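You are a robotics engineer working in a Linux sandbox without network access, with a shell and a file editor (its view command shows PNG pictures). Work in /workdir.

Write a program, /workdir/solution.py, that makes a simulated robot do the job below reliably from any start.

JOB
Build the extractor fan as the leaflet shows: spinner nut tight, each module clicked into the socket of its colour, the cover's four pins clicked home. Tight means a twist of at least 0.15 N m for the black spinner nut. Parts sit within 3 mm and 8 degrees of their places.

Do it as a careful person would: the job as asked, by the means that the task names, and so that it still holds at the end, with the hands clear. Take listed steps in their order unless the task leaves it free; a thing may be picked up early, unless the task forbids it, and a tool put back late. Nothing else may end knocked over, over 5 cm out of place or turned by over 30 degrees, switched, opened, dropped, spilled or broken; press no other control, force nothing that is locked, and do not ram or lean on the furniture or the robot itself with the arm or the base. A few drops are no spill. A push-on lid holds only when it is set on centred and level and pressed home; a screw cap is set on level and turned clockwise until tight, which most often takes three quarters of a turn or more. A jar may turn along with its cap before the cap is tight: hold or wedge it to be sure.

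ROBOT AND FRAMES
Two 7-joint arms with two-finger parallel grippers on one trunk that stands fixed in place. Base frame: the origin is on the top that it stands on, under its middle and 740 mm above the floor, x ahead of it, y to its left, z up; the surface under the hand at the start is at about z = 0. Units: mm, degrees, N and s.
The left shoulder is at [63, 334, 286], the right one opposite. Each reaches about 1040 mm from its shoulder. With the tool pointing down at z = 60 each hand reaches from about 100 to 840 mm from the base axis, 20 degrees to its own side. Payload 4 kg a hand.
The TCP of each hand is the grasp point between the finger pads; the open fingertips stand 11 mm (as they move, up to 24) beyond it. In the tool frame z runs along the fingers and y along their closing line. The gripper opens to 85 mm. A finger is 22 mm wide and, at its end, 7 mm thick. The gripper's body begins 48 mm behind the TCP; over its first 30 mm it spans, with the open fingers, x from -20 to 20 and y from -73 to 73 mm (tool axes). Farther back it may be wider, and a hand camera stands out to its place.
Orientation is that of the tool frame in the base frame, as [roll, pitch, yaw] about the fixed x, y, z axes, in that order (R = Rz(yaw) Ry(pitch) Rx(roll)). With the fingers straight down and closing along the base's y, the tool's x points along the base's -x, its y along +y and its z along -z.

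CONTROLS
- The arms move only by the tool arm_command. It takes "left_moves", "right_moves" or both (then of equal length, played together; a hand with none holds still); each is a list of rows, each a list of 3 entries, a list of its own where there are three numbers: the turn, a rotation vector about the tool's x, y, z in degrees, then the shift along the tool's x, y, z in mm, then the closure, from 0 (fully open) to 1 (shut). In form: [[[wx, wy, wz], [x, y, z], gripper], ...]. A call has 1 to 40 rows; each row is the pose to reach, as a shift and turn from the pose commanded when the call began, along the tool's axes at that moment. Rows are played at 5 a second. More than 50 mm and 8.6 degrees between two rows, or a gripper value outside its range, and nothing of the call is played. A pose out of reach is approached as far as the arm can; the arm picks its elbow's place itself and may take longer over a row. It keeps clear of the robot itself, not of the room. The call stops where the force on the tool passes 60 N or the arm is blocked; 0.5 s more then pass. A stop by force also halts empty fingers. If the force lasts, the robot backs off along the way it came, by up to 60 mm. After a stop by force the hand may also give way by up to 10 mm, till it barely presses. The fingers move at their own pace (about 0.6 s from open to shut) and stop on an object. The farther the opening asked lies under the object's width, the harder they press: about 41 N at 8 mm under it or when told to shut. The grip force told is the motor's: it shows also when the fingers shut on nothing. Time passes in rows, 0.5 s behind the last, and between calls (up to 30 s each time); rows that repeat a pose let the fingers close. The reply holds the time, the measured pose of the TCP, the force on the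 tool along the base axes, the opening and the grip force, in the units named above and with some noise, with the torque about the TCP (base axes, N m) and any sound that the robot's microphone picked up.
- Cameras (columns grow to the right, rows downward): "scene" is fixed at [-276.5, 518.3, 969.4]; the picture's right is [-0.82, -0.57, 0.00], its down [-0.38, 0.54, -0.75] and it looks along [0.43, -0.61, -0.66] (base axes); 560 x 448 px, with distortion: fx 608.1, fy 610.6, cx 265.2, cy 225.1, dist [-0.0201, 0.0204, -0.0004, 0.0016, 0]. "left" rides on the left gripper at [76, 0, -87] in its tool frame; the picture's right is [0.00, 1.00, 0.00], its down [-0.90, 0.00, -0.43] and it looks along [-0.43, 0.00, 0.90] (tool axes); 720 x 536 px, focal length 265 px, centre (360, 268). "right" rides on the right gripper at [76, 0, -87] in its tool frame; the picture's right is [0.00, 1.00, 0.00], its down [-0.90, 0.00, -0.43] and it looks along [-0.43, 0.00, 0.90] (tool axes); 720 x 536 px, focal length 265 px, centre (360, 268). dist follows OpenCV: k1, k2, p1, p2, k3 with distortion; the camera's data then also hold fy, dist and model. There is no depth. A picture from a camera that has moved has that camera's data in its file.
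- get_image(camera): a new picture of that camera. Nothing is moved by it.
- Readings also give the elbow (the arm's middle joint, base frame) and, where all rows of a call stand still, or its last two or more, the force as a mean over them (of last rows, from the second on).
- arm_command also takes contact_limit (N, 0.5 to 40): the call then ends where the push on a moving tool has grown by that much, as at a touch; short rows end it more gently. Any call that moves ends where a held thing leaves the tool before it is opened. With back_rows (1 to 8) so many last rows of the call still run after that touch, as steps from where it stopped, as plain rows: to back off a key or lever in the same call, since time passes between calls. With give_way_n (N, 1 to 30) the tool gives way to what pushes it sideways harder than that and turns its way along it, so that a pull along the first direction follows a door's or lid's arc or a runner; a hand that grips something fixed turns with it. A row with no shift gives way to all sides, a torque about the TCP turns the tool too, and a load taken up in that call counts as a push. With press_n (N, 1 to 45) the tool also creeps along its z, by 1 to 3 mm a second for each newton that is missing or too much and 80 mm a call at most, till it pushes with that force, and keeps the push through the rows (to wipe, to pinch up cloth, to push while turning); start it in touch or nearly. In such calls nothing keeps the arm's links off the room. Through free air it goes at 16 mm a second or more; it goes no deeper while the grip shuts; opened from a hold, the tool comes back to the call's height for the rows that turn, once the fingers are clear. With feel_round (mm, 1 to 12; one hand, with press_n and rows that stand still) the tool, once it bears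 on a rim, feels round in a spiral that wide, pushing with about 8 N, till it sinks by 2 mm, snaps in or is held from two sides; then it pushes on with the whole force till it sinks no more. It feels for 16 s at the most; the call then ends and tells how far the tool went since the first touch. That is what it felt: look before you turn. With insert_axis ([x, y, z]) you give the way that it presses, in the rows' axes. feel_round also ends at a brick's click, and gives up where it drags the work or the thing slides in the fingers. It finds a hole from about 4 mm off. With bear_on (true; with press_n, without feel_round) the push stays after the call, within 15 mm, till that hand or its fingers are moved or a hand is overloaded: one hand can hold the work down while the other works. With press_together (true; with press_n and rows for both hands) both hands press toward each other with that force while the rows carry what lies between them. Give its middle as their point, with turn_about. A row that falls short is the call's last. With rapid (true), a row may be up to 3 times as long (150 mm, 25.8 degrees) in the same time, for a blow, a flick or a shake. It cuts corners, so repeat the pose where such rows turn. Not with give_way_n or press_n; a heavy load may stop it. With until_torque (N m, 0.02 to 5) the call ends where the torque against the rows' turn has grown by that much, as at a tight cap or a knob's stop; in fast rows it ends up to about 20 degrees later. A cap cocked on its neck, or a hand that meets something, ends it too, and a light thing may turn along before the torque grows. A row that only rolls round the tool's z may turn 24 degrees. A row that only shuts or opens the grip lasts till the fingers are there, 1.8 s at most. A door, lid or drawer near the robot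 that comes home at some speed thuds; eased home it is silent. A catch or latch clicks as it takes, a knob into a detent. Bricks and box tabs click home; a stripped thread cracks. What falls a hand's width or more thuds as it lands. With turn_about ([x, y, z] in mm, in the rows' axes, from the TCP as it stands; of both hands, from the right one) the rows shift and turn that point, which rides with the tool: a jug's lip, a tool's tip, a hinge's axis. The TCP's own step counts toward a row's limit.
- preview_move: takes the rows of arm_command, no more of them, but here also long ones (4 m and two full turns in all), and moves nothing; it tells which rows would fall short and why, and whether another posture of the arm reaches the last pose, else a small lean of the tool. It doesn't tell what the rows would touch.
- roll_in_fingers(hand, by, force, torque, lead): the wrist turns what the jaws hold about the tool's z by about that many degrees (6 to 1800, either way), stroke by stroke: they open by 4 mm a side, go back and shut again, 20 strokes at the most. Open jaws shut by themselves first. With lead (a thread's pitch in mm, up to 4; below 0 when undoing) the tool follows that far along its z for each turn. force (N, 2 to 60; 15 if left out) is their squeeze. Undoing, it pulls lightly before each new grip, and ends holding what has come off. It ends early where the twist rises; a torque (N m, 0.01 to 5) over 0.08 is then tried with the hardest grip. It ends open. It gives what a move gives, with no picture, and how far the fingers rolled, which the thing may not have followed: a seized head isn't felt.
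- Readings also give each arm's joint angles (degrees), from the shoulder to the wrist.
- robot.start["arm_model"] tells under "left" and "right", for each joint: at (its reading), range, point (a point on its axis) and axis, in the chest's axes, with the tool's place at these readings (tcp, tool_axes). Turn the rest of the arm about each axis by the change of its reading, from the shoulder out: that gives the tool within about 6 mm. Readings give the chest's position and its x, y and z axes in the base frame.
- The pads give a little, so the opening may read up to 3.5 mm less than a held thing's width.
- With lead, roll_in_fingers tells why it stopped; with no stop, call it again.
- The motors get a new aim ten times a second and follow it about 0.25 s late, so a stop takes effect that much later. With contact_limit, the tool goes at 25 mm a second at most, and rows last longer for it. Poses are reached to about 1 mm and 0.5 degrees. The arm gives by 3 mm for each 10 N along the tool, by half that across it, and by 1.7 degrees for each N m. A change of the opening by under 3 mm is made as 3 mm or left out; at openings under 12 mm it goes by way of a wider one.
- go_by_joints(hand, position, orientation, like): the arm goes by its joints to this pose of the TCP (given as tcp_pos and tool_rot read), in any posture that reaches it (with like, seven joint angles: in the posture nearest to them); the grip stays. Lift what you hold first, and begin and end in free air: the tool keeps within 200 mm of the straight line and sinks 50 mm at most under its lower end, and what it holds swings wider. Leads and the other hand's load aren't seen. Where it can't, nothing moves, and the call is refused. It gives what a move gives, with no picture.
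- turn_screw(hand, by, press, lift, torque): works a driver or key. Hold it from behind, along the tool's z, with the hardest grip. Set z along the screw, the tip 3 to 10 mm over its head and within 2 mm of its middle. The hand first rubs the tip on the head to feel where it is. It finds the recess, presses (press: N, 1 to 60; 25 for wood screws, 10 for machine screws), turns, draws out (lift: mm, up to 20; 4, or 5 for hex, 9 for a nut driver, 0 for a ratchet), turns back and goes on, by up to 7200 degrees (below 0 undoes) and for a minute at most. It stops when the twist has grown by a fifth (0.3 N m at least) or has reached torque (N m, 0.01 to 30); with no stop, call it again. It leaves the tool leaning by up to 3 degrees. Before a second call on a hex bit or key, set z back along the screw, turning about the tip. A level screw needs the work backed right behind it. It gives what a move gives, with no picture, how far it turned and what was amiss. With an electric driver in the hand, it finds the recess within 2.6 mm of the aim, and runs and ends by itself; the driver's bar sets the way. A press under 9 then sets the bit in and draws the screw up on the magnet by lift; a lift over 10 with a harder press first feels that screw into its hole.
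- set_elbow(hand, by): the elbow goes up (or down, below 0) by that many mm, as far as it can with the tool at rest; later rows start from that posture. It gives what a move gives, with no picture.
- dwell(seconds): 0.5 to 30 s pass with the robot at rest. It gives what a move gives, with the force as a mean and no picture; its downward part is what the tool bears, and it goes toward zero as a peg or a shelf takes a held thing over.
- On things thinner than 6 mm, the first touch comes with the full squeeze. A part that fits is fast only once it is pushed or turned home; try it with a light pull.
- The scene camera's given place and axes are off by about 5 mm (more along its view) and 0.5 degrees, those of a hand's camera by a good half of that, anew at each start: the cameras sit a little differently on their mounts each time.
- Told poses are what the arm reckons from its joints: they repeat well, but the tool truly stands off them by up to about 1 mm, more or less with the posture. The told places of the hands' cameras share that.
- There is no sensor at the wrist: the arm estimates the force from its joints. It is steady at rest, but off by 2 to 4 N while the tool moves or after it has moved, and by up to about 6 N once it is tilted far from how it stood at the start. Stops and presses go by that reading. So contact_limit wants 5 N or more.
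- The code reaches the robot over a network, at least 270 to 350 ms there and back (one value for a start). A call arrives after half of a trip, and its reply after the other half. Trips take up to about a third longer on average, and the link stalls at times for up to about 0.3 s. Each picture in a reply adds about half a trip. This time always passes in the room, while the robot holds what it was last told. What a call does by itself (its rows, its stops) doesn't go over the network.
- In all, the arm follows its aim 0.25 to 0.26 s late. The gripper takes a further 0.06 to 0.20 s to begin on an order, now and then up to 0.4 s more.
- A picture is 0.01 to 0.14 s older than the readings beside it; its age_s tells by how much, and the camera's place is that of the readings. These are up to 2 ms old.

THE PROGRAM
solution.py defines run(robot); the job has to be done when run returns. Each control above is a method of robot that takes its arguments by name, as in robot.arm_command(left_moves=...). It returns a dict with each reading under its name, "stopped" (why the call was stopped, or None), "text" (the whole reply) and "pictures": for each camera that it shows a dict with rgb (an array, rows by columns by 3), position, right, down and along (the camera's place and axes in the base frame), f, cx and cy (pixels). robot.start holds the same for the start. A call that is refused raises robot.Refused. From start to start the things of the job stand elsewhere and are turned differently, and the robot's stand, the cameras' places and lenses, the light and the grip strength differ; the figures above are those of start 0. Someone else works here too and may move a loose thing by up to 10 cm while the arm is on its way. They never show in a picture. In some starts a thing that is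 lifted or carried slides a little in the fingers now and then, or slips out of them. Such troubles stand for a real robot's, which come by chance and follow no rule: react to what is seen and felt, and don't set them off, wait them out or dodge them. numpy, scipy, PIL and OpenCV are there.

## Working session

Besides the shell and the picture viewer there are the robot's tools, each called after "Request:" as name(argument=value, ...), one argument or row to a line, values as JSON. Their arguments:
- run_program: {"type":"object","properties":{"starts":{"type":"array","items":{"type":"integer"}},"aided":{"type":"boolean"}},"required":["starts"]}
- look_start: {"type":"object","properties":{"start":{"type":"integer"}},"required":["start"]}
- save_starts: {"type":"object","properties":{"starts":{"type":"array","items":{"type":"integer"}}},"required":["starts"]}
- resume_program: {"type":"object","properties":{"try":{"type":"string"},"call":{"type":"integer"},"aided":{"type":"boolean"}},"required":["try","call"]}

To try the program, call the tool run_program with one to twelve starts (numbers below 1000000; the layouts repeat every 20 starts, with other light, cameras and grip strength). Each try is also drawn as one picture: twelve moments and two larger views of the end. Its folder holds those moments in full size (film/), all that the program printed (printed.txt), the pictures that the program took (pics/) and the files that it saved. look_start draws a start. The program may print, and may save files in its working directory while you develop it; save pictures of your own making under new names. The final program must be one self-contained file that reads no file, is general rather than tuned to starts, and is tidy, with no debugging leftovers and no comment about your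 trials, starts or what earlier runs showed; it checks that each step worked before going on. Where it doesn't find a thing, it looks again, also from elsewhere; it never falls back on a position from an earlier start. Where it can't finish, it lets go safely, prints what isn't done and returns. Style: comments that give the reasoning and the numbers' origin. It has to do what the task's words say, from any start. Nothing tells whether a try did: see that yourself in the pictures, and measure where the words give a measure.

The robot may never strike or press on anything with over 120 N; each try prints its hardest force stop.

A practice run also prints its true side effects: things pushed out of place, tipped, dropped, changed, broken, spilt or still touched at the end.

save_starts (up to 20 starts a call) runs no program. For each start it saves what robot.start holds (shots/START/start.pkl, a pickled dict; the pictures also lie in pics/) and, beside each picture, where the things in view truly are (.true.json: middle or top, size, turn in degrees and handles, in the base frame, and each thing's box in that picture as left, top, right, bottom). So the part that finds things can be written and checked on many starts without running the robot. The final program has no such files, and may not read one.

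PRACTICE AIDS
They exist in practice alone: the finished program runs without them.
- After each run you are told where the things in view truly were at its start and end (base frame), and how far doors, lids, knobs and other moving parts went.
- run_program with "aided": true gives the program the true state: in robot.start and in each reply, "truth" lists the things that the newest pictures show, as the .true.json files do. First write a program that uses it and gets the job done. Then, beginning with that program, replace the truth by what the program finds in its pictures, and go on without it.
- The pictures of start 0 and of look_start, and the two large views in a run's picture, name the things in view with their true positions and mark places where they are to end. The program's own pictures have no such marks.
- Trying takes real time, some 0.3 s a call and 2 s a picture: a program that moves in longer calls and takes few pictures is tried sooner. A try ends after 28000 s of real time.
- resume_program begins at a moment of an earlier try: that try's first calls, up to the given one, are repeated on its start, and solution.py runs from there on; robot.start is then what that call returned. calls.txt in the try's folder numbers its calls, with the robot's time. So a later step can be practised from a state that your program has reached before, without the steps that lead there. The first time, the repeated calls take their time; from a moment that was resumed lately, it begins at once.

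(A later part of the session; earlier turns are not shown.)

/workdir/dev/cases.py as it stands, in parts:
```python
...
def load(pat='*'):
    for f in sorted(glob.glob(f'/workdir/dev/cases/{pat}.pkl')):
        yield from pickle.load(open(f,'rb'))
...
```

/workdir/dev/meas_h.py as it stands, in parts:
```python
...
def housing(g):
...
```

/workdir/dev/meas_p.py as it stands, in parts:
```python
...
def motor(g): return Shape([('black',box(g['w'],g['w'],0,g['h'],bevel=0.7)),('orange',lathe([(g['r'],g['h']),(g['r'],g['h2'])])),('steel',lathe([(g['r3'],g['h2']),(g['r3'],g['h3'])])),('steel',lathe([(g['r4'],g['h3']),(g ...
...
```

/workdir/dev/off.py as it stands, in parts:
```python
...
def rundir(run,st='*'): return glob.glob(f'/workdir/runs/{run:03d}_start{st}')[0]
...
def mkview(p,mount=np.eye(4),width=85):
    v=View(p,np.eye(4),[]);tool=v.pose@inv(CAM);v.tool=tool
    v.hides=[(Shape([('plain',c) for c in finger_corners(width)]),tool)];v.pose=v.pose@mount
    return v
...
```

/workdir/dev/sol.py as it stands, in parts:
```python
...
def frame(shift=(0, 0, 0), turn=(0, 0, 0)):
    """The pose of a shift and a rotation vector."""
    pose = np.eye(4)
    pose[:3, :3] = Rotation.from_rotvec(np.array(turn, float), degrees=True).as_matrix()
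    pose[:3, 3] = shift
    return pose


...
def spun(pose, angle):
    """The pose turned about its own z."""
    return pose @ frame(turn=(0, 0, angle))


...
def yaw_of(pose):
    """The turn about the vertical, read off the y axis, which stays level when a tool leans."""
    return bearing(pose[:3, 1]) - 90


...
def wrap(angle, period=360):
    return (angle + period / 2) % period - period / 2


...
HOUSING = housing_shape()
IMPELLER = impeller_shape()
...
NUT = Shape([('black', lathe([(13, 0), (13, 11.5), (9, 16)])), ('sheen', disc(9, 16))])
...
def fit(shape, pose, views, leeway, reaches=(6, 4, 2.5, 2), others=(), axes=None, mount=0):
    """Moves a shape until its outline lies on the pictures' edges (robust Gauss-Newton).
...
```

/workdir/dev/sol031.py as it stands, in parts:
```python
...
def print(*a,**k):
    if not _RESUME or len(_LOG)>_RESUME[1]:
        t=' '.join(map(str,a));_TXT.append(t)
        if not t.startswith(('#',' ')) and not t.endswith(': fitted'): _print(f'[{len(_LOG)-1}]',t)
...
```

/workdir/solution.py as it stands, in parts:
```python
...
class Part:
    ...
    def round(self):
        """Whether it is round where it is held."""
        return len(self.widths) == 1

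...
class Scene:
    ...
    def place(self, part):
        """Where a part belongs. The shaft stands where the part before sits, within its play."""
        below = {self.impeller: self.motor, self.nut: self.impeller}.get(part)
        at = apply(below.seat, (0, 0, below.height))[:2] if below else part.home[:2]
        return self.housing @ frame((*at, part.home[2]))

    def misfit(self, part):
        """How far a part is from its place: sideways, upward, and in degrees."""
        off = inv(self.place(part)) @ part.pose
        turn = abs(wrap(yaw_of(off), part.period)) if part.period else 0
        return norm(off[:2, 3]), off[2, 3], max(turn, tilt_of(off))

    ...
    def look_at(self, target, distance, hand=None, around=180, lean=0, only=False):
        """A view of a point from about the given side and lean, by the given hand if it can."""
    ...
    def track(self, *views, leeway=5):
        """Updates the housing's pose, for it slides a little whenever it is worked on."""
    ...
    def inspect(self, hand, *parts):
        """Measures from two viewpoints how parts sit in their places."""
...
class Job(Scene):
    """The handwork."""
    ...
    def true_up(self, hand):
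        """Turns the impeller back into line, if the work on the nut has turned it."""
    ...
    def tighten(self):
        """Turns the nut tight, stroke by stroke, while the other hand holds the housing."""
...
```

View /workdir/runs/047_start318/film.png

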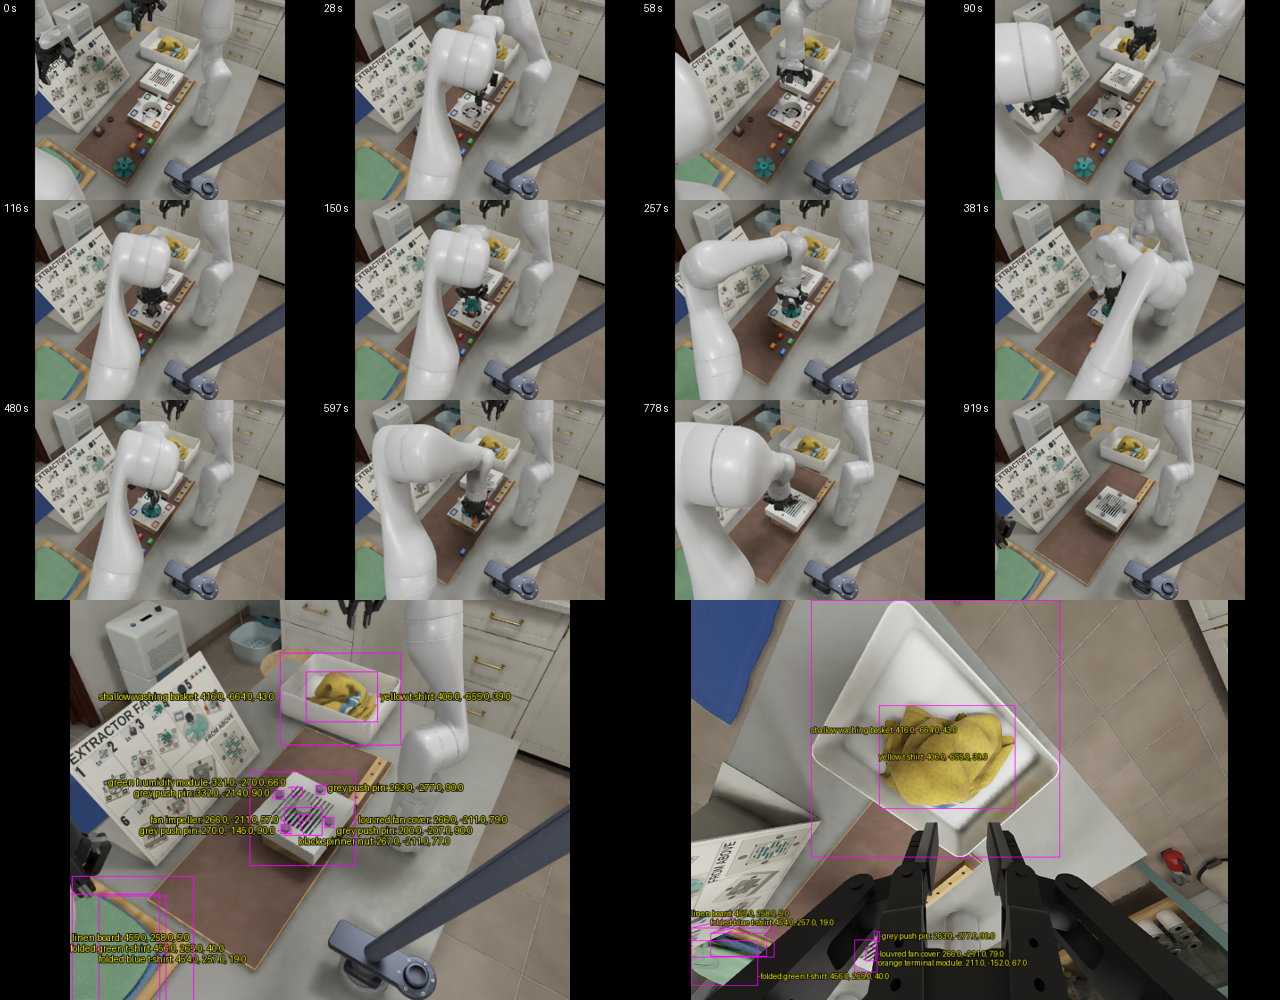

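```bash
cd /workdir/dev; cat > t55.py <<'EOF'
"""the impeller's turn against the housing, in every picture of a try that shows both"""
from off import *
run=int(sys.argv[1])
for st in map(int,sys.argv[2:]):
    d=rundir(run,st);calls=[l.split() for l in open(d+'/calls.txt')];looks=[int(c[0]) for c in calls if c[-1]=='get_image'];rolls=[int(c[0]) for c in calls if c[-1].startswith('roll')]
    fs=[f for f in sorted(glob.glob(d+'/pics/*.png'),key=lambda f:int(os.path.basename(f).split('_')[0])) if not os.path.basename(f).startswith('000')]
    H=frame((265,-210,53));out=[]
    for n,f in zip(looks,fs):
        if n<rolls[0]-20 or n>rolls[-1]+int(os.environ.get('AFTER',110)): continue
        p=json.load(open(f[:-4]+'.json'));p['rgb']=cv2.imread(f)[...,::-1].copy();v=mkview(p,width=30)
        if norm(v.pose[:2,3]-H[:2,3])>150: continue
        m=fit(HOUSING,H,[v],(6,6,4,1,1,4),(10,6,4,2))
        if m.support<0.6: continue
        i=max((fit(IMPELLER,spun(m.pose@frame((0,0,-7)),y),[v],(2,2,2,0,0,10),(6,4,2.5,2),[(HOUSING,m.pose),(NUT,m.pose@frame((0,0,17)))]) for y in(-20,-7,7,20)),key=lambda i:i.support)
        if i.support>0.5: out.append(f"{n}:{wrap(yaw_of(i.pose)-yaw_of(m.pose),60):.1f}(h{yaw_of(m.pose):.0f})")
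    print(st,'rolls',rolls[0],rolls[2],rolls[3],rolls[-1],' '.join(out),flush=True)
EOF
OMP_NUM_THREADS=1 python t55.py 47 318; AFTER=25 OMP_NUM_THREADS=1 python t55.py 47 316 317 319; sed -n '98,142p' ../runs/047_start318/calls.txt | awk '{printf "%s:%s:%s ",$1,$2,substr($4,1,4)}'
```

```text
318 rolls 97 99 120 134 79:2.5(h-0) 81:2.3(h0) 92:2.4(h-0) 94:2.4(h-0) 102:-0.7(h-1) 107:-0.6(h-1) 117:-0.3(h-1) 140:-8.7(h-2) 142:-8.8(h-2) 144:-8.7(h-2) 146:-8.7(h-2) 153:-8.0(h-2) 155:-8.1(h-2) 163:-9.2(h-2) 168:-9.2(h-2) 170:-8.9(h-2) 177:-8.4(h-2) 179:-8.3(h-2) 204:-9.7(h-2) 211:-9.3(h-2) 234:-9.1(h-2) 240:-9.1(h-3)
316 rolls 104 124 126 138 86:2.7(h0) 88:2.5(h0) 99:2.7(h0) 101:2.8(h0) 108:-3.1(h-1) 113:-3.0(h-0) 121:-3.0(h-1) 144:-1.8(h-2) 146:-1.9(h-2) 148:-1.2(h-2) 150:-2.2(h-2) 157:-0.4(h-2) 159:-0.2(h-2)
317 rolls 123 145 147 159 105:2.4(h-0) 107:2.1(h-0) 118:2.2(h-0) 120:2.2(h-0) 127:-1.4(h-1) 132:-1.4(h-1) 142:-1.2(h-2) 165:-2.1(h-3) 167:-2.1(h-3) 169:-1.6(h-3) 171:-1.9(h-3) 174:-2.2(h-3) 176:-1.7(h-3) 178:-1.9(h-3) 180:-1.4(h-3)
319 rolls 89 118 120 132 71:2.4(h-0) 73:2.3(h-0) 84:2.3(h-0) 86:2.3(h-0) 93:-4.1(h-1) 98:-3.9(h-1) 115:0.3(h-1) 138:3.0(h-3) 140:2.8(h-3) 142:3.0(h-3) 144:2.7(h-3) 151:3.5(h-3) 153:3.9(h-3)
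98:316.4:roll 99:339.8:roll 100:341.4:arm_ 101:343.5:arm_ 102:343.9:get_ 103:345.5:arm_ 104:347.9:set_ 105:352.9:arm_ 106:354.4:arm_ 107:354.9:get_ 108:360.5:arm_ 109:361.6:arm_ 110:363.5:arm_ 111:365.2:set_ 112:368.9:arm_ 113:369.3:get_ 114:371.5:arm_ 115:373.5:arm_ 116:375.6:arm_ 117:376.1:get_ 118:378.6:arm_ 119:380.5:arm_ 120:388.0:roll 121:390.9:arm_ 122:398.4:roll 123:401.3:arm_ 124:408.8:roll 125:411.8:arm_ 126:419.3:roll 127:422.2:arm_ 128:429.9:roll 129:432.8:arm_ 130:440.4:roll 131:443.2:arm_ 132:455.3:roll 133:456.8:arm_ 134:468.9:roll 135:470.4:arm_ 136:472.5:arm_ 137:474.0:arm_ 138:476.6:arm_ 139:480.3:arm_ 140:480.8:get_ 141:485.9:arm_ 142:486.3:get_ 
```

```bash
cd /workdir; cp dev/final_047.py solution.py; cat >> solution.py <<'EOF'


def run(robot):
    import pickle
    old=pickle.load(open('/workdir/runs/046_start109/x_log.pkl','rb'))[0][2]
    class R:
        start={**old,**robot.start,'arm_model':robot.start.get('arm_model') or old['arm_model']};Refused=robot.Refused
        def __getattr__(s,k):
            def f(**kw):
                rep=getattr(robot,k)(**kw)
                if k=='get_image': print('  ',[(t['name'][:12],t.get('yaw'),t['centre'][2]) for t in rep.get('truth') or [] if any(w in t['name'] for w in('impeller','nut','housing','motor'))])
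                elif k!='set_elbow':
                    a=kw.get('hand') or ('left' if 'left_moves' in kw else 'right')
                    if rep[a+'_tcp_pos'][2]<110: print(k[:5],a,rep[a+'_tcp_pos'],round(rep[a+'_tool_rot'][2],1),'w',rep[a+'_grip_width'],'M',rep[a+'_moment'],rep['stopped'] or '',rep.get('fingers rolled',''))
                return rep
            return f
    j=Job(R());j.housing=frame((266,-211,53),(0,0,-2));j.board=np.array([(170,-530),(460,-530),(460,110),(170,110.)])
    hand=j.hands[0]
    for h in j.hands: h.closure=1-h.width/85
    j.motor.seat=frame(j.motor.home);j.impeller.seat=frame(j.impeller.home)
    j.track(j.look_at(j.housing[:3,3],230,hand),leeway=8)
    j.nut.pose=j.place(j.nut);j.impeller.pose=spun(j.place(j.impeller),-8)
    for k in range(2):
        j.inspect(hand,j.nut,j.impeller);print('misfit',j.misfit(j.impeller),j.misfit(j.nut))
        if k==0: j.true_up(hand)
    j.impeller.seat=inv(j.housing)@j.impeller.pose
    print('tighten again');j.tighten();j.inspect(hand,j.nut,j.impeller);print('misfit',j.misfit(j.impeller),j.misfit(j.nut))
EOF
python -c "import solution"
```

```text
(no output)
```

Request:
resume_program(
  try="047_start318",
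  call=141,
  aided=true,
)

```text
start 318: the program crashed; ended at 497 s after 6 calls; force stops 0; side effects: none; picture: runs/048_start318/film.png
truly, at the start (base frame, mm): fan motor middle [415.0, -10.0, 42.0], turned -90.0 degrees; fan impeller middle [227.0, 60.0, 21.0], turned -90.0 degrees; louvred fan cover middle [331.0, -420.0, 38.0], turned -90.0 degrees; black spinner nut middle [415.0, -90.0, 17.0], turned -90.0 degrees; blue timer module middle [195.0, -28.0, 22.0], turned -90.0 degrees; green humidity module middle [195.0, -84.0, 22.0], turned -90.0 degrees; orange terminal module middle [245.0, -28.0, 22.0], turned -90.0 degrees; red fuse module middle [245.0, -84.0, 22.0], turned -90.0 degrees; grey push pin middle [201.0, -355.0, 25.0], turned -90.0 degrees; grey push pin middle [201.0, -400.0, 25.0], turned -90.0 degrees; grey push pin middle [201.0, -445.0, 25.0], turned -90.0 degrees; grey push pin middle [201.0, -490.0, 25.0], turned -90.0 degrees; extractor fan leaflet middle [598.0, -167.0, 133.0], turned -88.0 degrees; fan housing middle [265.0, -210.0, 49.0], turned -90.0 degrees; yellow t-shirt middle [406.0, -655.0, 39.0], its own corners (two of the hem, then the upper outer ends) [[403.0, -736.0, 6.0], [383.0, -661.0, 5.0], [503.0, -636.0, 5.0], [334.0, -718.0, 7.0]], the middle of its top edge [456.0, -562.0, 6.0], 17% lying open; brown work board middle [315.0, -210.0, 25.0], turned -90.0 degrees
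truly, at the end (base frame, mm): fan motor middle [267.0, -209.0, 46.0], turned -92.0 degrees; fan impeller middle [267.0, -209.0, 57.0], turned -101.0 degrees; louvred fan cover middle [332.0, -420.0, 38.0], turned -90.0 degrees; black spinner nut middle [267.0, -209.0, 77.0], turned -120.0 degrees; blue timer module middle [196.0, -28.0, 22.0], turned -90.0 degrees; green humidity module middle [196.0, -84.0, 22.0], turned -90.0 degrees; orange terminal module middle [246.0, -28.0, 22.0], turned -90.0 degrees; red fuse module middle [246.0, -84.0, 22.0], turned -90.0 degrees; grey push pin middle [202.0, -355.0, 25.0], turned -90.0 degrees; grey push pin middle [202.0, -400.0, 25.0], turned -90.0 degrees; grey push pin middle [202.0, -445.0, 25.0], turned -90.0 degrees; grey push pin middle [202.0, -490.0, 25.0], turned -90.0 degrees; fan housing middle [266.0, -210.0, 49.0], turned -92.0 degrees; brown work board middle [316.0, -210.0, 25.0], turned -90.0 degrees; yellow t-shirt middle [406.0, -655.0, 39.0], its own corners (two of the hem, then the upper outer ends) [[403.0, -736.0, 6.0], [383.0, -661.0, 5.0], [503.0, -636.0, 5.0], [334.0, -718.0, 7.0]], the middle of its top edge [456.0, -562.0, 6.0], 17% lying open; shallow washing basket middle [416.0, -664.0, 43.0], turned -89.0 degrees
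   [('fan motor', -92.0, 46.0), ('fan impeller', -101.0, 57.0), ('black spinne', -120.0, 77.0), ('fan housing', -92.0, 49.0)]
   [('fan motor', -92.0, 46.0), ('fan impeller', -101.0, 57.0), ('black spinne', -120.0, 77.0), ('fan housing', -92.0, 49.0)]
   [('fan motor', -92.0, 46.0), ('fan impeller', -101.0, 57.0), ('black spinne', -120.0, 77.0), ('fan housing', -92.0, 49.0)]
Traceback (most recent call last):
  File "solution.py", line 1550, in run
    j.inspect(hand,j.nut,j.impeller);print('misfit',j.misfit(j.impeller),j.misfit(j.nut))
    ~~~~~~~~~^^^^^^^^^^^^^^^^^^^^^^^
  File "solution.py", line 1145, in inspect
    self.track(*views)
    ~~~~~~~~~~^^^^^^^^
  File "solution.py", line 971, in track
    raise Setback('the housing is not where it was')
<run_path>.Setback: the housing is not where it was
```

```bash
cd /workdir; wc -l src/*.py solution.py; cat dev/build.sh; tail -60 solution.py
```

```text
   145 src/1_geometry.py
   112 src/2_kit.py
   309 src/3_seeing.py
   255 src/4_hand.py
   705 src/5_job.py
  1553 solution.py
  3079 total
#!/bin/bash
# build.sh [clean | RUNDIR CALL]
cd /workdir; cat src/[1-9]_*.py > dev/sol.py; cp dev/sol.py solution.py
if [ "$1" != clean ]; then cat dev/hook.py >> solution.py
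 if [ -n "$2" ]; then echo "_RESUME=('$1',$2)" >> solution.py; else echo "_RESUME=None" >> solution.py; fi; fi
python -c "import solution" && wc -l solution.py
    def persist(self, name, step):
        """Tries a step, which is told the attempt's number, until it works. Tells whether it did."""
        for attempt in range(ATTEMPTS):
            try:
                if attempt and self.board is not None:
                    self.recover()
                step(attempt)
                return True
            except Setback as setback:
                print(f'{name}: {setback}')
        return False

    def clear_hands(self):
        for hand in self.hands:
            if hand.load:
                self.set_down(hand)
            self.withdraw(hand)
        for hand in self.hands:
            self.make_way(hand, self.housing[:3, 3])

    def build(self):
        if self.persist('survey', lambda attempt: self.survey()):
            for part in self.parts:
                if not self.persist(part.name, lambda attempt: self.fit_part(part, attempt % 2 == 0)):
                    break
                print(f'{part.name}: fitted')
            self.persist('clearing the hands', lambda attempt: self.clear_hands())
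        left = [part.name for part in self.parts if part.seat is None]
        print(f'Not fitted: {", ".join(left)}.' if left else 'The fan is built.')


def run(robot):
    Job(robot).build()


def run(robot):
    import pickle
    old=pickle.load(open('/workdir/runs/046_start109/x_log.pkl','rb'))[0][2]
    class R:
        start={**old,**robot.start,'arm_model':robot.start.get('arm_model') or old['arm_model']};Refused=robot.Refused
        def __getattr__(s,k):
            def f(**kw):
                rep=getattr(robot,k)(**kw)
                if k=='get_image': print('  ',[(t['name'][:12],t.get('yaw'),t['centre'][2]) for t in rep.get('truth') or [] if any(w in t['name'] for w in('impeller','nut','housing','motor'))])
                elif k!='set_elbow':
                    a=kw.get('hand') or ('left' if 'left_moves' in kw else 'right')
                    if rep[a+'_tcp_pos'][2]<110: print(k[:5],a,rep[a+'_tcp_pos'],round(rep[a+'_tool_rot'][2],1),'w',rep[a+'_grip_width'],'M',rep[a+'_moment'],rep['stopped'] or '',rep.get('fingers rolled',''))
                return rep
            return f
    j=Job(R());j.housing=frame((266,-211,53),(0,0,-2));j.board=np.array([(170,-530),(460,-530),(460,110),(170,110.)])
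    hand=j.hands[0]
    for h in j.hands: h.closure=1-h.width/85
    j.motor.seat=frame(j.motor.home);j.impeller.seat=frame(j.impeller.home)
    j.track(j.look_at(j.housing[:3,3],230,hand),leeway=8)
    j.nut.pose=j.place(j.nut);j.impeller.pose=spun(j.place(j.impeller),-8)
    for k in range(2):
        j.inspect(hand,j.nut,j.impeller);print('misfit',j.misfit(j.impeller),j.misfit(j.nut))
        if k==0: j.true_up(hand)
    j.impeller.seat=inv(j.housing)@j.impeller.pose
    print('tighten again');j.tighten();j.inspect(hand,j.nut,j.impeller);print('misfit',j.misfit(j.impeller),j.misfit(j.nut))
```

```bash
cd /workdir; cat src/5_job.py
```

```text
# -------------------------------------------------------------------------------------- the job

GOOD = 0.6      # a thing counts as seen when this share of its outline lies on edges
TOUCH = 7       # N: the lightest push that stands out from the arm's own reading error
SPARE = 14      # the fingers open this much wider than what they go round
GIVE = 3.5      # the opening may read this much less than what is held
ATTEMPTS = 16   # for each part
SIDES = [(180, 25), (90, 25), (270, 25), (180, -35)]    # slanting views from all round: bearing, lean


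def outside(corners, points):
    """How far each point lies outside the outline round some corners (below 0 inside)."""
    sides = ConvexHull(corners[:, :2]).equations
    return (points[..., :2] @ sides[:, :2].T + sides[:, 2]).max(-1)


def rectangle_round(points):
    return cv2.boxPoints(cv2.minAreaRect(np.float32(points)))


class Scene:
    """What is known of the table, and the looking that it takes."""

    def __init__(self, robot):
        self.hands = [Hand(robot, 'left'), Hand(robot, 'right')]
        self.parts = kit()
        self.motor, self.impeller, self.nut, *_, self.cover = self.parts[:-len(POSTS)]
        self.housing = self.rack = None     # their poses
        self.board = None                   # its corners
        self.level = 9.0                    # the board's top; a guess until the housing is measured

    # ---- what stands where

    def things(self, but=None):
        """All that is known to stand about, as (shape, pose)."""
        things = [(HOUSING, self.housing), (RACK, self.rack)]
        for part in self.parts:
            carrier = next((hand for hand in self.hands if hand.load is part), None)
            if part is but:
                continue
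            if carrier:
                things.append((part.shape, carrier.pose @ carrier.held))
            else:
                things.append((part.shape, part.pose if part.seat is None else self.housing @ part.seat))
        return [(shape, pose) for shape, pose in things if pose is not None]

    def over_ground(self, points):
        """The points' heights over the board or, beside it, the table."""
        return points[:, 2] - np.where(outside(self.board, points) < 0, self.level, 0)

    def room(self, pose, width, but=None):
        """The gap that a hand has to all around it when it comes down to a pose."""
        points = apply(pose, hand_points(width))
        # The table is free from the board to the arms. What stands on the other sides isn't looked
        # at; it is taken to rise as steeply as the leaflet does.
        free = np.vstack([self.board, [(self.hands[0].shoulder[0], y) for y in self.board[:, 1]]])
        gaps = [(points[:, 2] / 2 + 16 - outside(free, points)).min(),
                self.over_ground(apply(pose, BODY)).min()]
        points = np.vstack([points + (0, 0, up) for up in (0, 15, 30)])
        return min(gaps + [shape.gap(apply(inv(where), points)) for shape, where in self.things(but)
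                           if norm(where[:2, 3] - pose[:2, 3]) < 300])

    def place(self, part):
        """Where a part belongs. The shaft stands where the part before sits, within its play."""
        below = {self.impeller: self.motor, self.nut: self.impeller}.get(part)
        at = apply(below.seat, (0, 0, below.height))[:2] if below else part.home[:2]
        return self.housing @ frame((*at, part.home[2]))

    def misfit(self, part):
        """How far a part is from its place: sideways, upward, and in degrees."""
        off = inv(self.place(part)) @ part.pose
        turn = abs(wrap(yaw_of(off), part.period)) if part.period else 0
        return norm(off[:2, 3]), off[2, 3], max(turn, tilt_of(off))

    def free_spot(self, part):
        """The place on the board with the most room round it."""
        places = PLAN_PLACES[::10, ::10].reshape(-1, 2)
        places = places[outside(self.board, places) < -40]
        others = [(shape, inv(pose)) for shape, pose in self.things(but=part)]
        return max(places, key=lambda at: min([-outside(self.board, at)] + [
            shape.gap(apply(back, [(*at, self.level + 10)])) for shape, back in others]))

    # ---- getting about

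    def other(self, hand):
        return self.hands[hand is self.hands[0]]

    def make_way(self, hand, point):
        """Takes a hand off to its own side of a point; the robot doesn't keep the two hands apart."""
        if hand.outward * (hand.pose[1, 3] - point[1]) < 330:
            y = np.clip(point[1] + hand.outward * 410, hand.shoulder[1] - 500, hand.shoulder[1] + 500)
            self.travel(hand, hand.rest(y), alone=False)

    def travel(self, hand, goal, alone=True, wary=False):
        """Takes a hand up, over everything and down to a goal; the other makes way first."""
        if alone:
            self.make_way(self.other(hand), min((goal[:3, 3], apply(goal, (0, 0, -WRIST))),
                                                key=lambda point: hand.outward * point[1]))
        clear = self.level + PLATE_HEIGHT + BUILT_HEIGHT + 10
        over = hand.above(goal, clear)
        if near(hand.above(hand.pose, clear), over, 6, 6):
            hand.move(goal, pace=25)
            return
        if abs(hand.joints[2]) > 25:
            hand.move(hand.above(hand.pose, clear), pace=25)
            hand.raise_elbow()
        hand.unwind()
        stops = [hand.above(hand.pose, clear), over]
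        if any(hand.cramped(pose) for pose in hand.way(stops, 25)):     # turn the hand where there is room
            stops.insert(1, hand.rest(over[1, 3]))
        if not hand.load and not wary:
            hand.move(*stops, goal, pace=45)
            return
        hand.move(*stops, pace=25)
        if over[2, 3] > goal[2, 3] + 1 and hand.lower(over[2, 3] - goal[2, 3], 12, pace=5):
            hand.balked.append(goal)
            raise Setback(f'the {hand.side} hand met something on its way down')

    def look_at(self, target, distance, hand=None, around=180, lean=0, only=False):
        """A view of a point from about the given side and lean, by the given hand if it can."""
        # The camera's axis slants back toward the fingers; along this ray the point shows above them.
        ray = np.array([-np.sin(np.radians(9)), 0, np.cos(np.radians(9))])
        target, ways = np.asarray(target, float), []
        for one, turn, extra, farther in product([hand] if only else self.hands, range(-90, 91, 30),
                                                 range(-30, 31, 10), (1, 1.2, 1.5)):
            pose = tool_pose(target, one.bearing(target) + around + turn, np.clip(lean + extra, -45, 40))
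            pose = pose @ frame(-farther * distance * ray - CAMERA)
            reluctance = 5 * (one is not hand) if hand else norm(one.pose[:2, 3] - target[:2]) / 250
            ways.append((one.strain(pose) + abs(turn) / 25 + abs(extra) / 7 + 10 * farther + reluctance,
                         one, pose))
        for cost, one, pose in sorted(ways, key=lambda way: way[0]):
            if cost < np.inf and (self.board is None or self.room(pose, 60) > 5):
                try:
                    self.travel(one, pose)
                except Balk:
                    if not near(one.pose, pose, 30, 20):    # a picture from nearly there does as well
                        raise
                return one.look()
        raise Setback(f'no hand can look at {target.round()}')

    # ---- finding the housing

    def track(self, *views, leeway=5):
        """Updates the housing's pose, for it slides a little whenever it is worked on."""
        shape, within = (HOUSING, np.eye(4)) if self.cover.seat is None else (COVER, self.cover.seat)
        others = [thing for thing in self.things() if thing[0] not in (shape, HOUSING)]
        match = fit(shape, self.housing @ within, views, (leeway, leeway, 1, 0, 0, 4),
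                    (2 * leeway, 1.2 * leeway, 0.6 * leeway, 2), others)
        if match.support < GOOD:
            raise Setback('the housing is not where it was')
        self.housing = match.pose @ inv(within)

    def find_housing(self):
        """Searches the table in front of both arms."""
        for around, y in product((180, 110), (-200, 100, -450)):
            view = self.look_at((300, y, 0), 400, around=around)
            guess = spot_housing(view, self.level + PLATE_HEIGHT)
            if guess is not None:
                match = fit(HOUSING, guess, [view], (8, 8, 4, 0, 0, 5), (8, 5, 3, 2))
                if match.support > GOOD:
                    self.housing = match.pose
                    return
        raise Setback('the housing was not found')

    def calibrate(self, hand):
        """Finds how the camera sits on its mount: seen from all sides, the housing must agree."""
        views = [self.look_at(self.housing[:3, 3], 200, hand, around, lean, only=True)
                 for around, lean in ((265, 0), (180, 25), (95, 0))]
        match = fit(HOUSING, self.housing, views, (8, 8, 5, 0, 0, 4), (10, 6, 4, 3, 2, 2),
                    mount=(3, 3, 5, 0.4, 0.4, 0.4))
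        if match.support < GOOD:
            raise Setback(f'the {hand.side} camera could not be calibrated')
        hand.mount, self.housing = hand.mount @ match.mount, match.pose
        self.level = self.housing[2, 3] - PLATE_HEIGHT

    def survey(self):
        """Finds the housing and the board, calibrates both cameras and notes where the parts are."""
        self.find_housing()
        views = []
        for hand in self.hands:
            self.calibrate(hand)
            views.append(self.look_at(self.housing[:3, 3] + (0, hand.outward * 190, 0), 300, hand))
        self.board = rectangle_round(spot_board(views, self.level))
        for view in views:
            self.note(view, self.parts)
        if self.cover.pose is not None:     # it may hide one end of the board
            self.board = rectangle_round([*self.board, *apply(self.cover.pose, COVER.corners)[:, :2]])
        self.search(self.parts)
        row = [part.pose[:2, 3] for part in self.parts if part.shape is PIN and part.pose is not None]
        if len(row) == len(POSTS):      # the rack runs along the pins
            along = max((pin - row[0] for pin in row), key=norm)
            self.rack = frame((*np.mean(row, axis=0), self.level), (0, 0, bearing(along)))

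    # ---- finding the parts

    def recognise(self, view, part, expected=None):
        """The part's pose if a view shows it standing on the board or in the rack, or None."""
        shape, level = (PIN_IN_RACK, self.level + 2) if part.shape is PIN else (part.shape, self.level)
        others = [thing for thing in self.things(but=part)
                  if thing[0] is not RACK or shape is not PIN_IN_RACK]
        best, found = -np.inf, None
        for guess in spot_part(view, part, level, outside(self.board, PLAN_PLACES) < 10):
            if any(other.gap(apply(inv(where) @ guess, [part.middle])) < 3 for other, where in others):
                continue
            close = [thing for thing in others if norm(thing[1][:2, 3] - guess[:2, 3]) < 200]
            match = fit(shape, guess, [view], (6, 6, 1, 0, 0, 15), (8, 6, 4, 2.5, 2), close)
            # The pins are all alike; the one meant is the nearest.
            score = match.support - (0 if expected is None else norm((guess - expected)[:2, 3]) / 100)
            if (match.shown > 0.6 and match.support > GOOD + 0.1 and score > best
                    and view.shows_colour(shape, match.pose, close, part.colour)):
                best, found = score, match.pose
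        return found

    def plausibility(self, views, part, match, others):
        """How well a part's fitted pose agrees with the views and with what it can rest on."""
        corners, tilt = apply(match.pose, part.shape.corners), tilt_of(match.pose)
        placed = norm((match.pose - self.place(part))[:2, 3]) < 12
        gaps = [self.over_ground(corners).min()]
        for other, where in others:     # it can reach into another thing only at a hole for it
            gap = other.gap(apply(inv(where), corners))
            gaps.append(max(gap, 0) if tilt < 35 and (placed or other is RACK) else gap)
        score = match.overall * min(1, 0.5 + match.shown) - 0.04 * max(0, abs(min(gaps)) - 2)
        # Its two ends look much alike, so it counts that it stands upright, or as it was left.
        score += 0.05 * (tilt < 10)
        if part.pose is not None and norm((part.pose - match.pose)[:2, 3]) < 25:
            score += 0.1 * (part.pose[:3, 2] @ match.pose[:3, 2] > 0.8)
        if not part.round:      # a module
            score += 0.2 * lettering(views, part, match.pose)
        elif part.shape is PIN and tilt < 35:
            stem = fit(UPTURNED_STEM, match.pose, views, (1, 1, 1, 0, 0, 0), (3, 2), others)
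            score -= 0.5 * (stem.overall > GOOD)
        return score

    def make_out(self, views, part, region):
        """How sure it is that several views show the part, any way up in a region, and its pose."""
        others = self.things(but=part)
        guesses = [raised(self.place(part), up) for up in {0, part.loose, part.entry}]
        if part is self.cover:
            guesses += [guess for view, pose in product(views, [*guesses, frame((0, 0, self.level))])
                        for guess in spot_part(view, part, pose[2, 3], region)]
        else:
            levels = np.arange(6, self.level + PLATE_HEIGHT + BUILT_HEIGHT, 8)
            ground = sum((where[2, 3] + COVER_TOP) * (outside(apply(where, other.corners), PLAN_PLACES) < 0)
                         for other, where in others if other is COVER)
            guesses += spot_fallen(views, part, levels, region, ground)
        if part.pose is not None:
            guesses.append(part.pose)
        twins = [apply(where, part.middle) for other, where in others if other is part.shape]
        best, found = 0, None
        for guess in guesses:
            middle = apply(guess, part.middle)
            if not plan_value(region, middle) or any(norm(twin - middle) < 14 for twin in twins):
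                continue
            close = [thing for thing in others if norm(thing[1][:2, 3] - guess[:2, 3]) < 170]
            match = fit(part.shape, guess, views, (5, 5, 5, 10, 10, 20), (9, 6, 3.5, 2), close,
                        frame(middle))
            score = self.plausibility(views, part, match, close)
            if score > best and sum(view.shows_colour(part.shape, match.pose, close, part.colour)
                                    for view in views) > 1:
                best, found = score, match.pose
        return best, found

    def examine(self, part):
        """Makes out from all sides how a part lies that has been handled. Gives the region looked at."""
        target = apply(part.pose, part.middle)
        if norm(target[:2] - self.housing[:2, 3]) < 110:
            target[2] = max(target[2], self.housing[2, 3] + 20)
        # One hand takes all the views, for the two arms disagree by a millimetre or two.
< truncated lines 269-396 >
...Grips a part that a view has just shown, and lifts it. Gives the hand that holds it."""
        hand, grip, width = self.best_grip(part)
        self.make_way(self.other(hand), self.housing[:3, 3])
        within = inv(part.pose) @ grip
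        hover = (apply(part.pose, part.shape.corners)[:, 2].max() + 15
                 - apply(grip, np.vstack(finger_corners(width)))[:, 2].min())
        hand.closure = 1 - (width + SPARE) / 85
        self.travel(hand, raised(grip, hover), wary=part.upset)     # it may have fallen into a corner
        views, others = [view, hand.look()], self.things(but=part)
        shape, axes = part.shape, frame(apply(part.pose, part.middle))
        if shape is PIN and not part.fallen:
            shape, others = PIN_IN_RACK, [thing for thing in others if thing[0] not in (RACK, COVER)]
        match = fit(shape, part.pose, views, (3, 3, 1, 0, 0, 5), others=others, axes=axes)
        if match.support < GOOD - 0.2:      # from so near, glare and the hand's shadow take some edges
            raise Setback(f'the {part.name} is no longer where it was seen')
        part.pose = fit(shape, match.pose, views[1:], (1, 1, 0, 0, 0, 2), (3, 2), others, axes).pose
        grip = part.pose @ within
        hand.move(raised(grip, hover - 8), pace=6)
        # The tips must pass the middle of a round thing that lies on its side, or it squirts out.
        hand.lower(hand.pose[2, 3] - grip[2, 3] + 4 * (part.fallen and part.round), TOUCH, pace=4)
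        part.upset = True
        if hand.pose[2, 3] > grip[2, 3] + 3:
            hand.balked.append(grip)
            raise Setback(f'the fingers met something over the {part.name}')
        hand.open_to(0)
        if abs(hand.width - width) > GIVE:
            raise Setback(f'the fingers closed on {hand.width:.0f} mm, not on the {part.name}')
        hand.load, hand.held, hand.heard = part, inv(hand.pose) @ part.pose, ''
        hand.held[1, 3] = 0     # the jaws have centred it
        hand.rise(22, pace=6)
        return hand

    def let_go(self, hand):
        part = hand.load
        part.pose = hand.pose @ hand.held
        hand.open_to(hand.width + SPARE)
        hand.rise(part.height - part.grip + 22)

    def set_down(self, hand):
        self.travel(hand, raised(self.best_way_down(hand), 22))
        hand.lower(27, TOUCH)
        self.let_go(hand)

    # ---- setting a part in

    def check_load(self, hand, view):
        """Measures how the part lies in the fingers now: it may have slid or swung between the pads."""
        def fitted(leeway, reaches):
            return fit(part.shape, guess, [view], (*leeway, twist), reaches, self.things(but=part), pads)

        part, guess = hand.load, hand.pose @ hand.held
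        pads = tool_pose(apply(hand.pose, (0, 0, tip_length(hand.width) - 4)), yaw_of(hand.pose))
        twist = 0 if not part.period else 5 if part.round else 1
        match = fitted((0.5, 0.5, 0.4, 0, 0), (3, 2))
        # One picture can't tell lower from farther ahead, but things slide down, not sideways or up.
        slid = fitted((0.4, 0.4, 2, 0, 0), (9, 6, 4, 2.5, 2))
        if slid.pose[2, 3] < guess[2, 3] - 1.5 and slid.support > match.support - 0.05:
            match = slid
        # A part that stood upright was gripped just as planned, so a swing needs strong evidence.
        swung = fitted((3, 0.5, 3, 0.5, 5), (14, 9, 6, 4, 2.5, 2))
        if swung.support > match.support + (0 if part.fallen else 0.4):
            match = swung
        if match.support > GOOD:    # else, as with the black nut in shade, touch has to tell
            hand.held = inv(hand.pose) @ match.pose

    def set_in(self, hand):
        """Carries the held part to its place and lowers it until it rests there."""
        def goal(height):
            return raised(self.ways_in(part, hand.held)[way], height)

        def height():
            return (inv(self.place(part)) @ hand.pose @ hand.held)[2, 3]

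        part = hand.load
        way = np.argmin([self.awkwardness(hand, raised(pose, part.loose))
                         for pose in self.ways_in(part, hand.held)])
        self.travel(hand, goal(part.entry + 14))
        for aside in [(0, 0), (0, 0), (1, 0), (-1, 0), (0, 1), (0, -1)]:
            for over in (6, 3):
                view = hand.look()
                self.check_load(hand, view)
                if part is not self.cover:      # the cover hides the housing, which was measured just before
                    self.track(view)
                hand.move(frame((*aside, 0)) @ goal(part.entry + over), pace=6)
            hand.lower(height() - part.loose + 5, TOUCH)
            if part.loose + 2 < height() < (part.entry + part.loose) / 2:
                hand.lower(height() - part.loose + 10, 15)      # it is deep in its guide, but sticks
            if height() < part.loose + 2.5:
                return
            hand.rise(part.entry + 10 - height(), pace=6)
        raise Setback(f'the {part.name} does not go in')

    def press(self, part):
        """Presses a part home with shut fingertips, harder each time, until it has clicked."""
        def goal(yaw, lean):
            # Pressed a little toward the middle, the housing can't tip off its blocks.
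            top = apply(self.housing, (*np.multiply(part.home[:2], 0.98), part.home[2] + part.height))
            return tool_pose(top, yaw, lean) @ frame((0, 0, -tip_length(0)))

        def cost(hand, yaw, lean):
            return hand.strain(goal(yaw, lean)) + lean + norm(hand.pose[:2, 3] - self.housing[:2, 3]) / 400

        ways = product(self.hands, yaw_of(self.housing) + np.arange(0, 360, 90), (0, 5))
        hand, *posture = min(ways, key=lambda way: cost(*way))
        hand.closure, hand.heard = 1.0, ''
        self.travel(hand, raised(goal(*posture), part.loose + 15))
        self.track(hand.look())
        hand.move(raised(goal(*posture), part.loose + 4), pace=6)
        # One that has clicked in the fingers only needs seating.
        for force in (14,) if part.clicked else (22, 31, 40):
            # The arm gives by up to 0.6 mm for each newton.
            hand.lower(hand.pose[2, 3] - goal(*posture)[2, 3] + 0.7 * force, force)
            if part.clicked or 'snap' in hand.heard:
                break
        else:
            hand.play([hand.aim] * 10, press_n=45)
            hand.play([raised(hand.aim, 30)] * 2)   # so much of the way back only takes the push off
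        part.clicked |= 'snap' in hand.heard
        part.pose = self.place(part)
        hand.rise(25)
        return hand

    # ---- the nut

    def run_down(self, hand):
        """Screws the held nut nearly home; a tight one would take the loose housing along."""
        self.nut.pose = raised(self.place(self.nut), 1.3)
        hand.roll((self.nut.loose - 0.9) / THREAD_PITCH * 360)
        hand.open_to(44)
        hand.rise(45)

    def true_up(self, hand):
        """Turns the impeller back into line, if the work on the nut has turned it."""
        impeller = self.impeller
        turned = wrap(yaw_of(impeller.pose) - yaw_of(self.housing), impeller.period)
        if abs(turned) > 3:
            hub = apply(self.place(impeller), (0, 0, impeller.grip + tip_length(32)))
            hand.closure = 1 - 48 / 85
            self.travel(hand, raised(tool_pose(hub, hand.bearing(hub) + 180), 40))
            hand.lower(40, TOUCH, pace=4)
            hand.open_to(0)
            hand.move(spun(hand.aim, turned))       # the tool's z points down
            hand.open_to(48)
            hand.rise(45)

    def side_of(self, pose):
        """The bearing from the shaft to the body of a gripper at a pose."""
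        return bearing(apply(pose, (0, 0, -100)) - self.housing[:3, 3])

    def post_grip(self, hand):
        """How a hand best holds the housing, in its frame: by a post, leaning away from the shaft."""
        def grip(post, askew):
            # At two thirds of the post's height, the lower corners of the fingers clear the plate.
            return tool_pose((*post, 24), bearing(post) + 180 + askew, 38) @ frame((0, 0, -12))

        def cost(post, askew):
            # Straight from outside and on its own side, it leaves the other hand the most room.
            pose = self.housing @ grip(post, askew)
            return hand.strain(pose) + (abs(askew) + abs(wrap(self.side_of(pose) - 90 * hand.outward))) / 10

        return grip(*min(product(POSTS, range(-45, 46, 5)), key=lambda way: cost(*way)))

    def hold_housing(self, hand, grip):
        hand.closure = 1 - 36 / 85
        self.travel(hand, self.housing @ grip @ frame((0, 0, -60)), alone=False)
        self.track(hand.look())
        hand.move(self.housing @ grip @ frame((0, 0, -20)), pace=10)
        hand.move(self.housing @ grip, pace=6)
        hand.open_to(0)
        if abs(hand.width - 2 * POST_RADIUS) > GIVE:
            raise Setback('the post was not caught')

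    def tighten(self):
        """Turns the nut tight, stroke by stroke, while the other hand holds the housing."""
        def grip(side):
            # The strokes run from this yaw 70 degrees on, with the camera away from the holder's side.
            top = apply(self.place(nut), (0, 0, nut.grip + max(height, 1) + tip_length(26)))
            return tool_pose(top, side - 35)

        nut, height = self.nut, 0
        hand = min(self.hands, key=lambda hand: hand.strain(grip(-90 * hand.outward)))
        holder = self.other(hand)
        self.impeller.pose = self.housing @ self.impeller.seat
        self.inspect(hand, nut, self.impeller)
        height = self.misfit(nut)[1]
        self.true_up(hand)
        hold = self.post_grip(holder)
        side = self.side_of(self.housing @ hold)
        hand.closure = 1 - 44 / 85
        self.travel(hand, raised(grip(side), 70))
        self.hold_housing(holder, hold)
        self.track(hand.look())
        hand.move(raised(grip(side), 20), pace=10)
        tight = 0
        for _ in range(int((height + 3) / THREAD_PITCH * 360 / 70)):
            hand.move(grip(side), pace=6)
            # 0.4 N m leaves a margin over the 0.15 asked for; a second stop shows that it holds.
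            tight = tight + 1 if hand.roll(70, torque=0.4) else 0
            height -= THREAD_PITCH * 70 / 360
            if tight == 2:
                break
        nut.pose = self.place(nut)
        hand.open_to(44)
        hand.rise(45)
        self.withdraw(holder)
        self.make_way(holder, self.housing[:3, 3])
        if not tight:
            raise Setback('the nut did not come tight')
        return hand

    # ---- the whole

    def bring(self, part, afresh):
        """Brings a part to its place. One that is there is left, unless afresh and it is still loose."""
        if part is self.cover and not part.upset:
            self.track(self.look_at(self.housing[:3, 3], 200, self.hands[1]))
        view = self.sight(part)
        aside, height, turn = self.misfit(part)
        fast = part.loose and height < part.loose - 1.5     # pulling it would lift the whole fan
        if aside < 3 and height < part.loose + 2.5 and turn < 8 and (fast or not afresh):
            return self.hands[0]
        hand = self.take(part, view)
        if not part.goes_in(hand.held):
            raise Setback(f'the {part.name} has to be turned over first')
        self.set_in(hand)
        if part is self.nut:
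            self.run_down(hand)
            return hand
        if part.loose and not part.fallen:
            hand.lower(part.loose + 8, 15)      # well within what the fingers hold by friction
        part.clicked = part.loose > 0 and 'snap' in hand.heard
        self.let_go(hand)
        return hand

    def fit_part(self, part, afresh):
        """Brings a part, fastens it and makes sure of it: by its click, or else by sight."""
        hand = None if part.clicked else self.bring(part, afresh)
        if part is self.nut:
            hand = self.tighten()
        elif part.loose:
            hand = self.press(part)
        if not part.clicked:
            self.inspect(hand, part)
            aside, height, turn = self.misfit(part)
            off = np.hypot(aside, height)
            if off > 2.3 or turn > 6:       # a margin on the 3 mm and 8 degrees asked for
                raise Setback(f'the {part.name} sits {off:.1f} mm and {turn:.0f} degrees off')
        part.seat = inv(self.housing) @ part.pose
        if part is self.cover:      # from here on its holes stand for the posts
            part.seat = spun(frame(part.home), yaw_of(part.seat) - wrap(yaw_of(part.seat), 180))
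            self.housing = part.pose @ inv(part.seat)

    def withdraw(self, hand):
        """Lets an empty hand out of whatever it has come against."""
        if hand.closure == 1 and hand.width > 3:
            hand.open_to(hand.width + 20)
        if hand.pose[2, 3] < self.level + PLATE_HEIGHT + BUILT_HEIGHT + 30:
            with suppress(Balk):    # where the arm can't go that far back, it can still go up
                hand.move(hand.pose @ frame((0, 0, -60)), pace=10)

    def recover(self):
        """Frees both hands after a setback and makes sure of the housing."""
        for hand in self.hands:
            if not hand.load:
                self.withdraw(hand)
        for hand in sorted(self.hands, key=lambda hand: hand.load is not None):
            hand.unwind()
            if hand.load:
                self.set_down(hand)
        cover = self.cover
        if cover.seat is None and cover.pose is not None and norm((cover.pose - self.housing)[:2, 3]) < 120:
            return      # it hides the housing
        try:
            self.track(self.look_at(self.housing[:3, 3], 230), leeway=12)
        except Setback:
            self.find_housing()

    def persist(self, name, step):
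        """Tries a step, which is told the attempt's number, until it works. Tells whether it did."""
        for attempt in range(ATTEMPTS):
            try:
                if attempt and self.board is not None:
                    self.recover()
                step(attempt)
                return True
            except Setback as setback:
                print(f'{name}: {setback}')
        return False

    def clear_hands(self):
        for hand in self.hands:
            if hand.load:
                self.set_down(hand)
            self.withdraw(hand)
        for hand in self.hands:
            self.make_way(hand, self.housing[:3, 3])

    def build(self):
        if self.persist('survey', lambda attempt: self.survey()):
            for part in self.parts:
                if not self.persist(part.name, lambda attempt: self.fit_part(part, attempt % 2 == 0)):
                    break
                print(f'{part.name}: fitted')
            self.persist('clearing the hands', lambda attempt: self.clear_hands())
        left = [part.name for part in self.parts if part.seat is None]
        print(f'Not fitted: {", ".join(left)}.' if left else 'The fan is built.')


def run(robot):
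    Job(robot).build()
```

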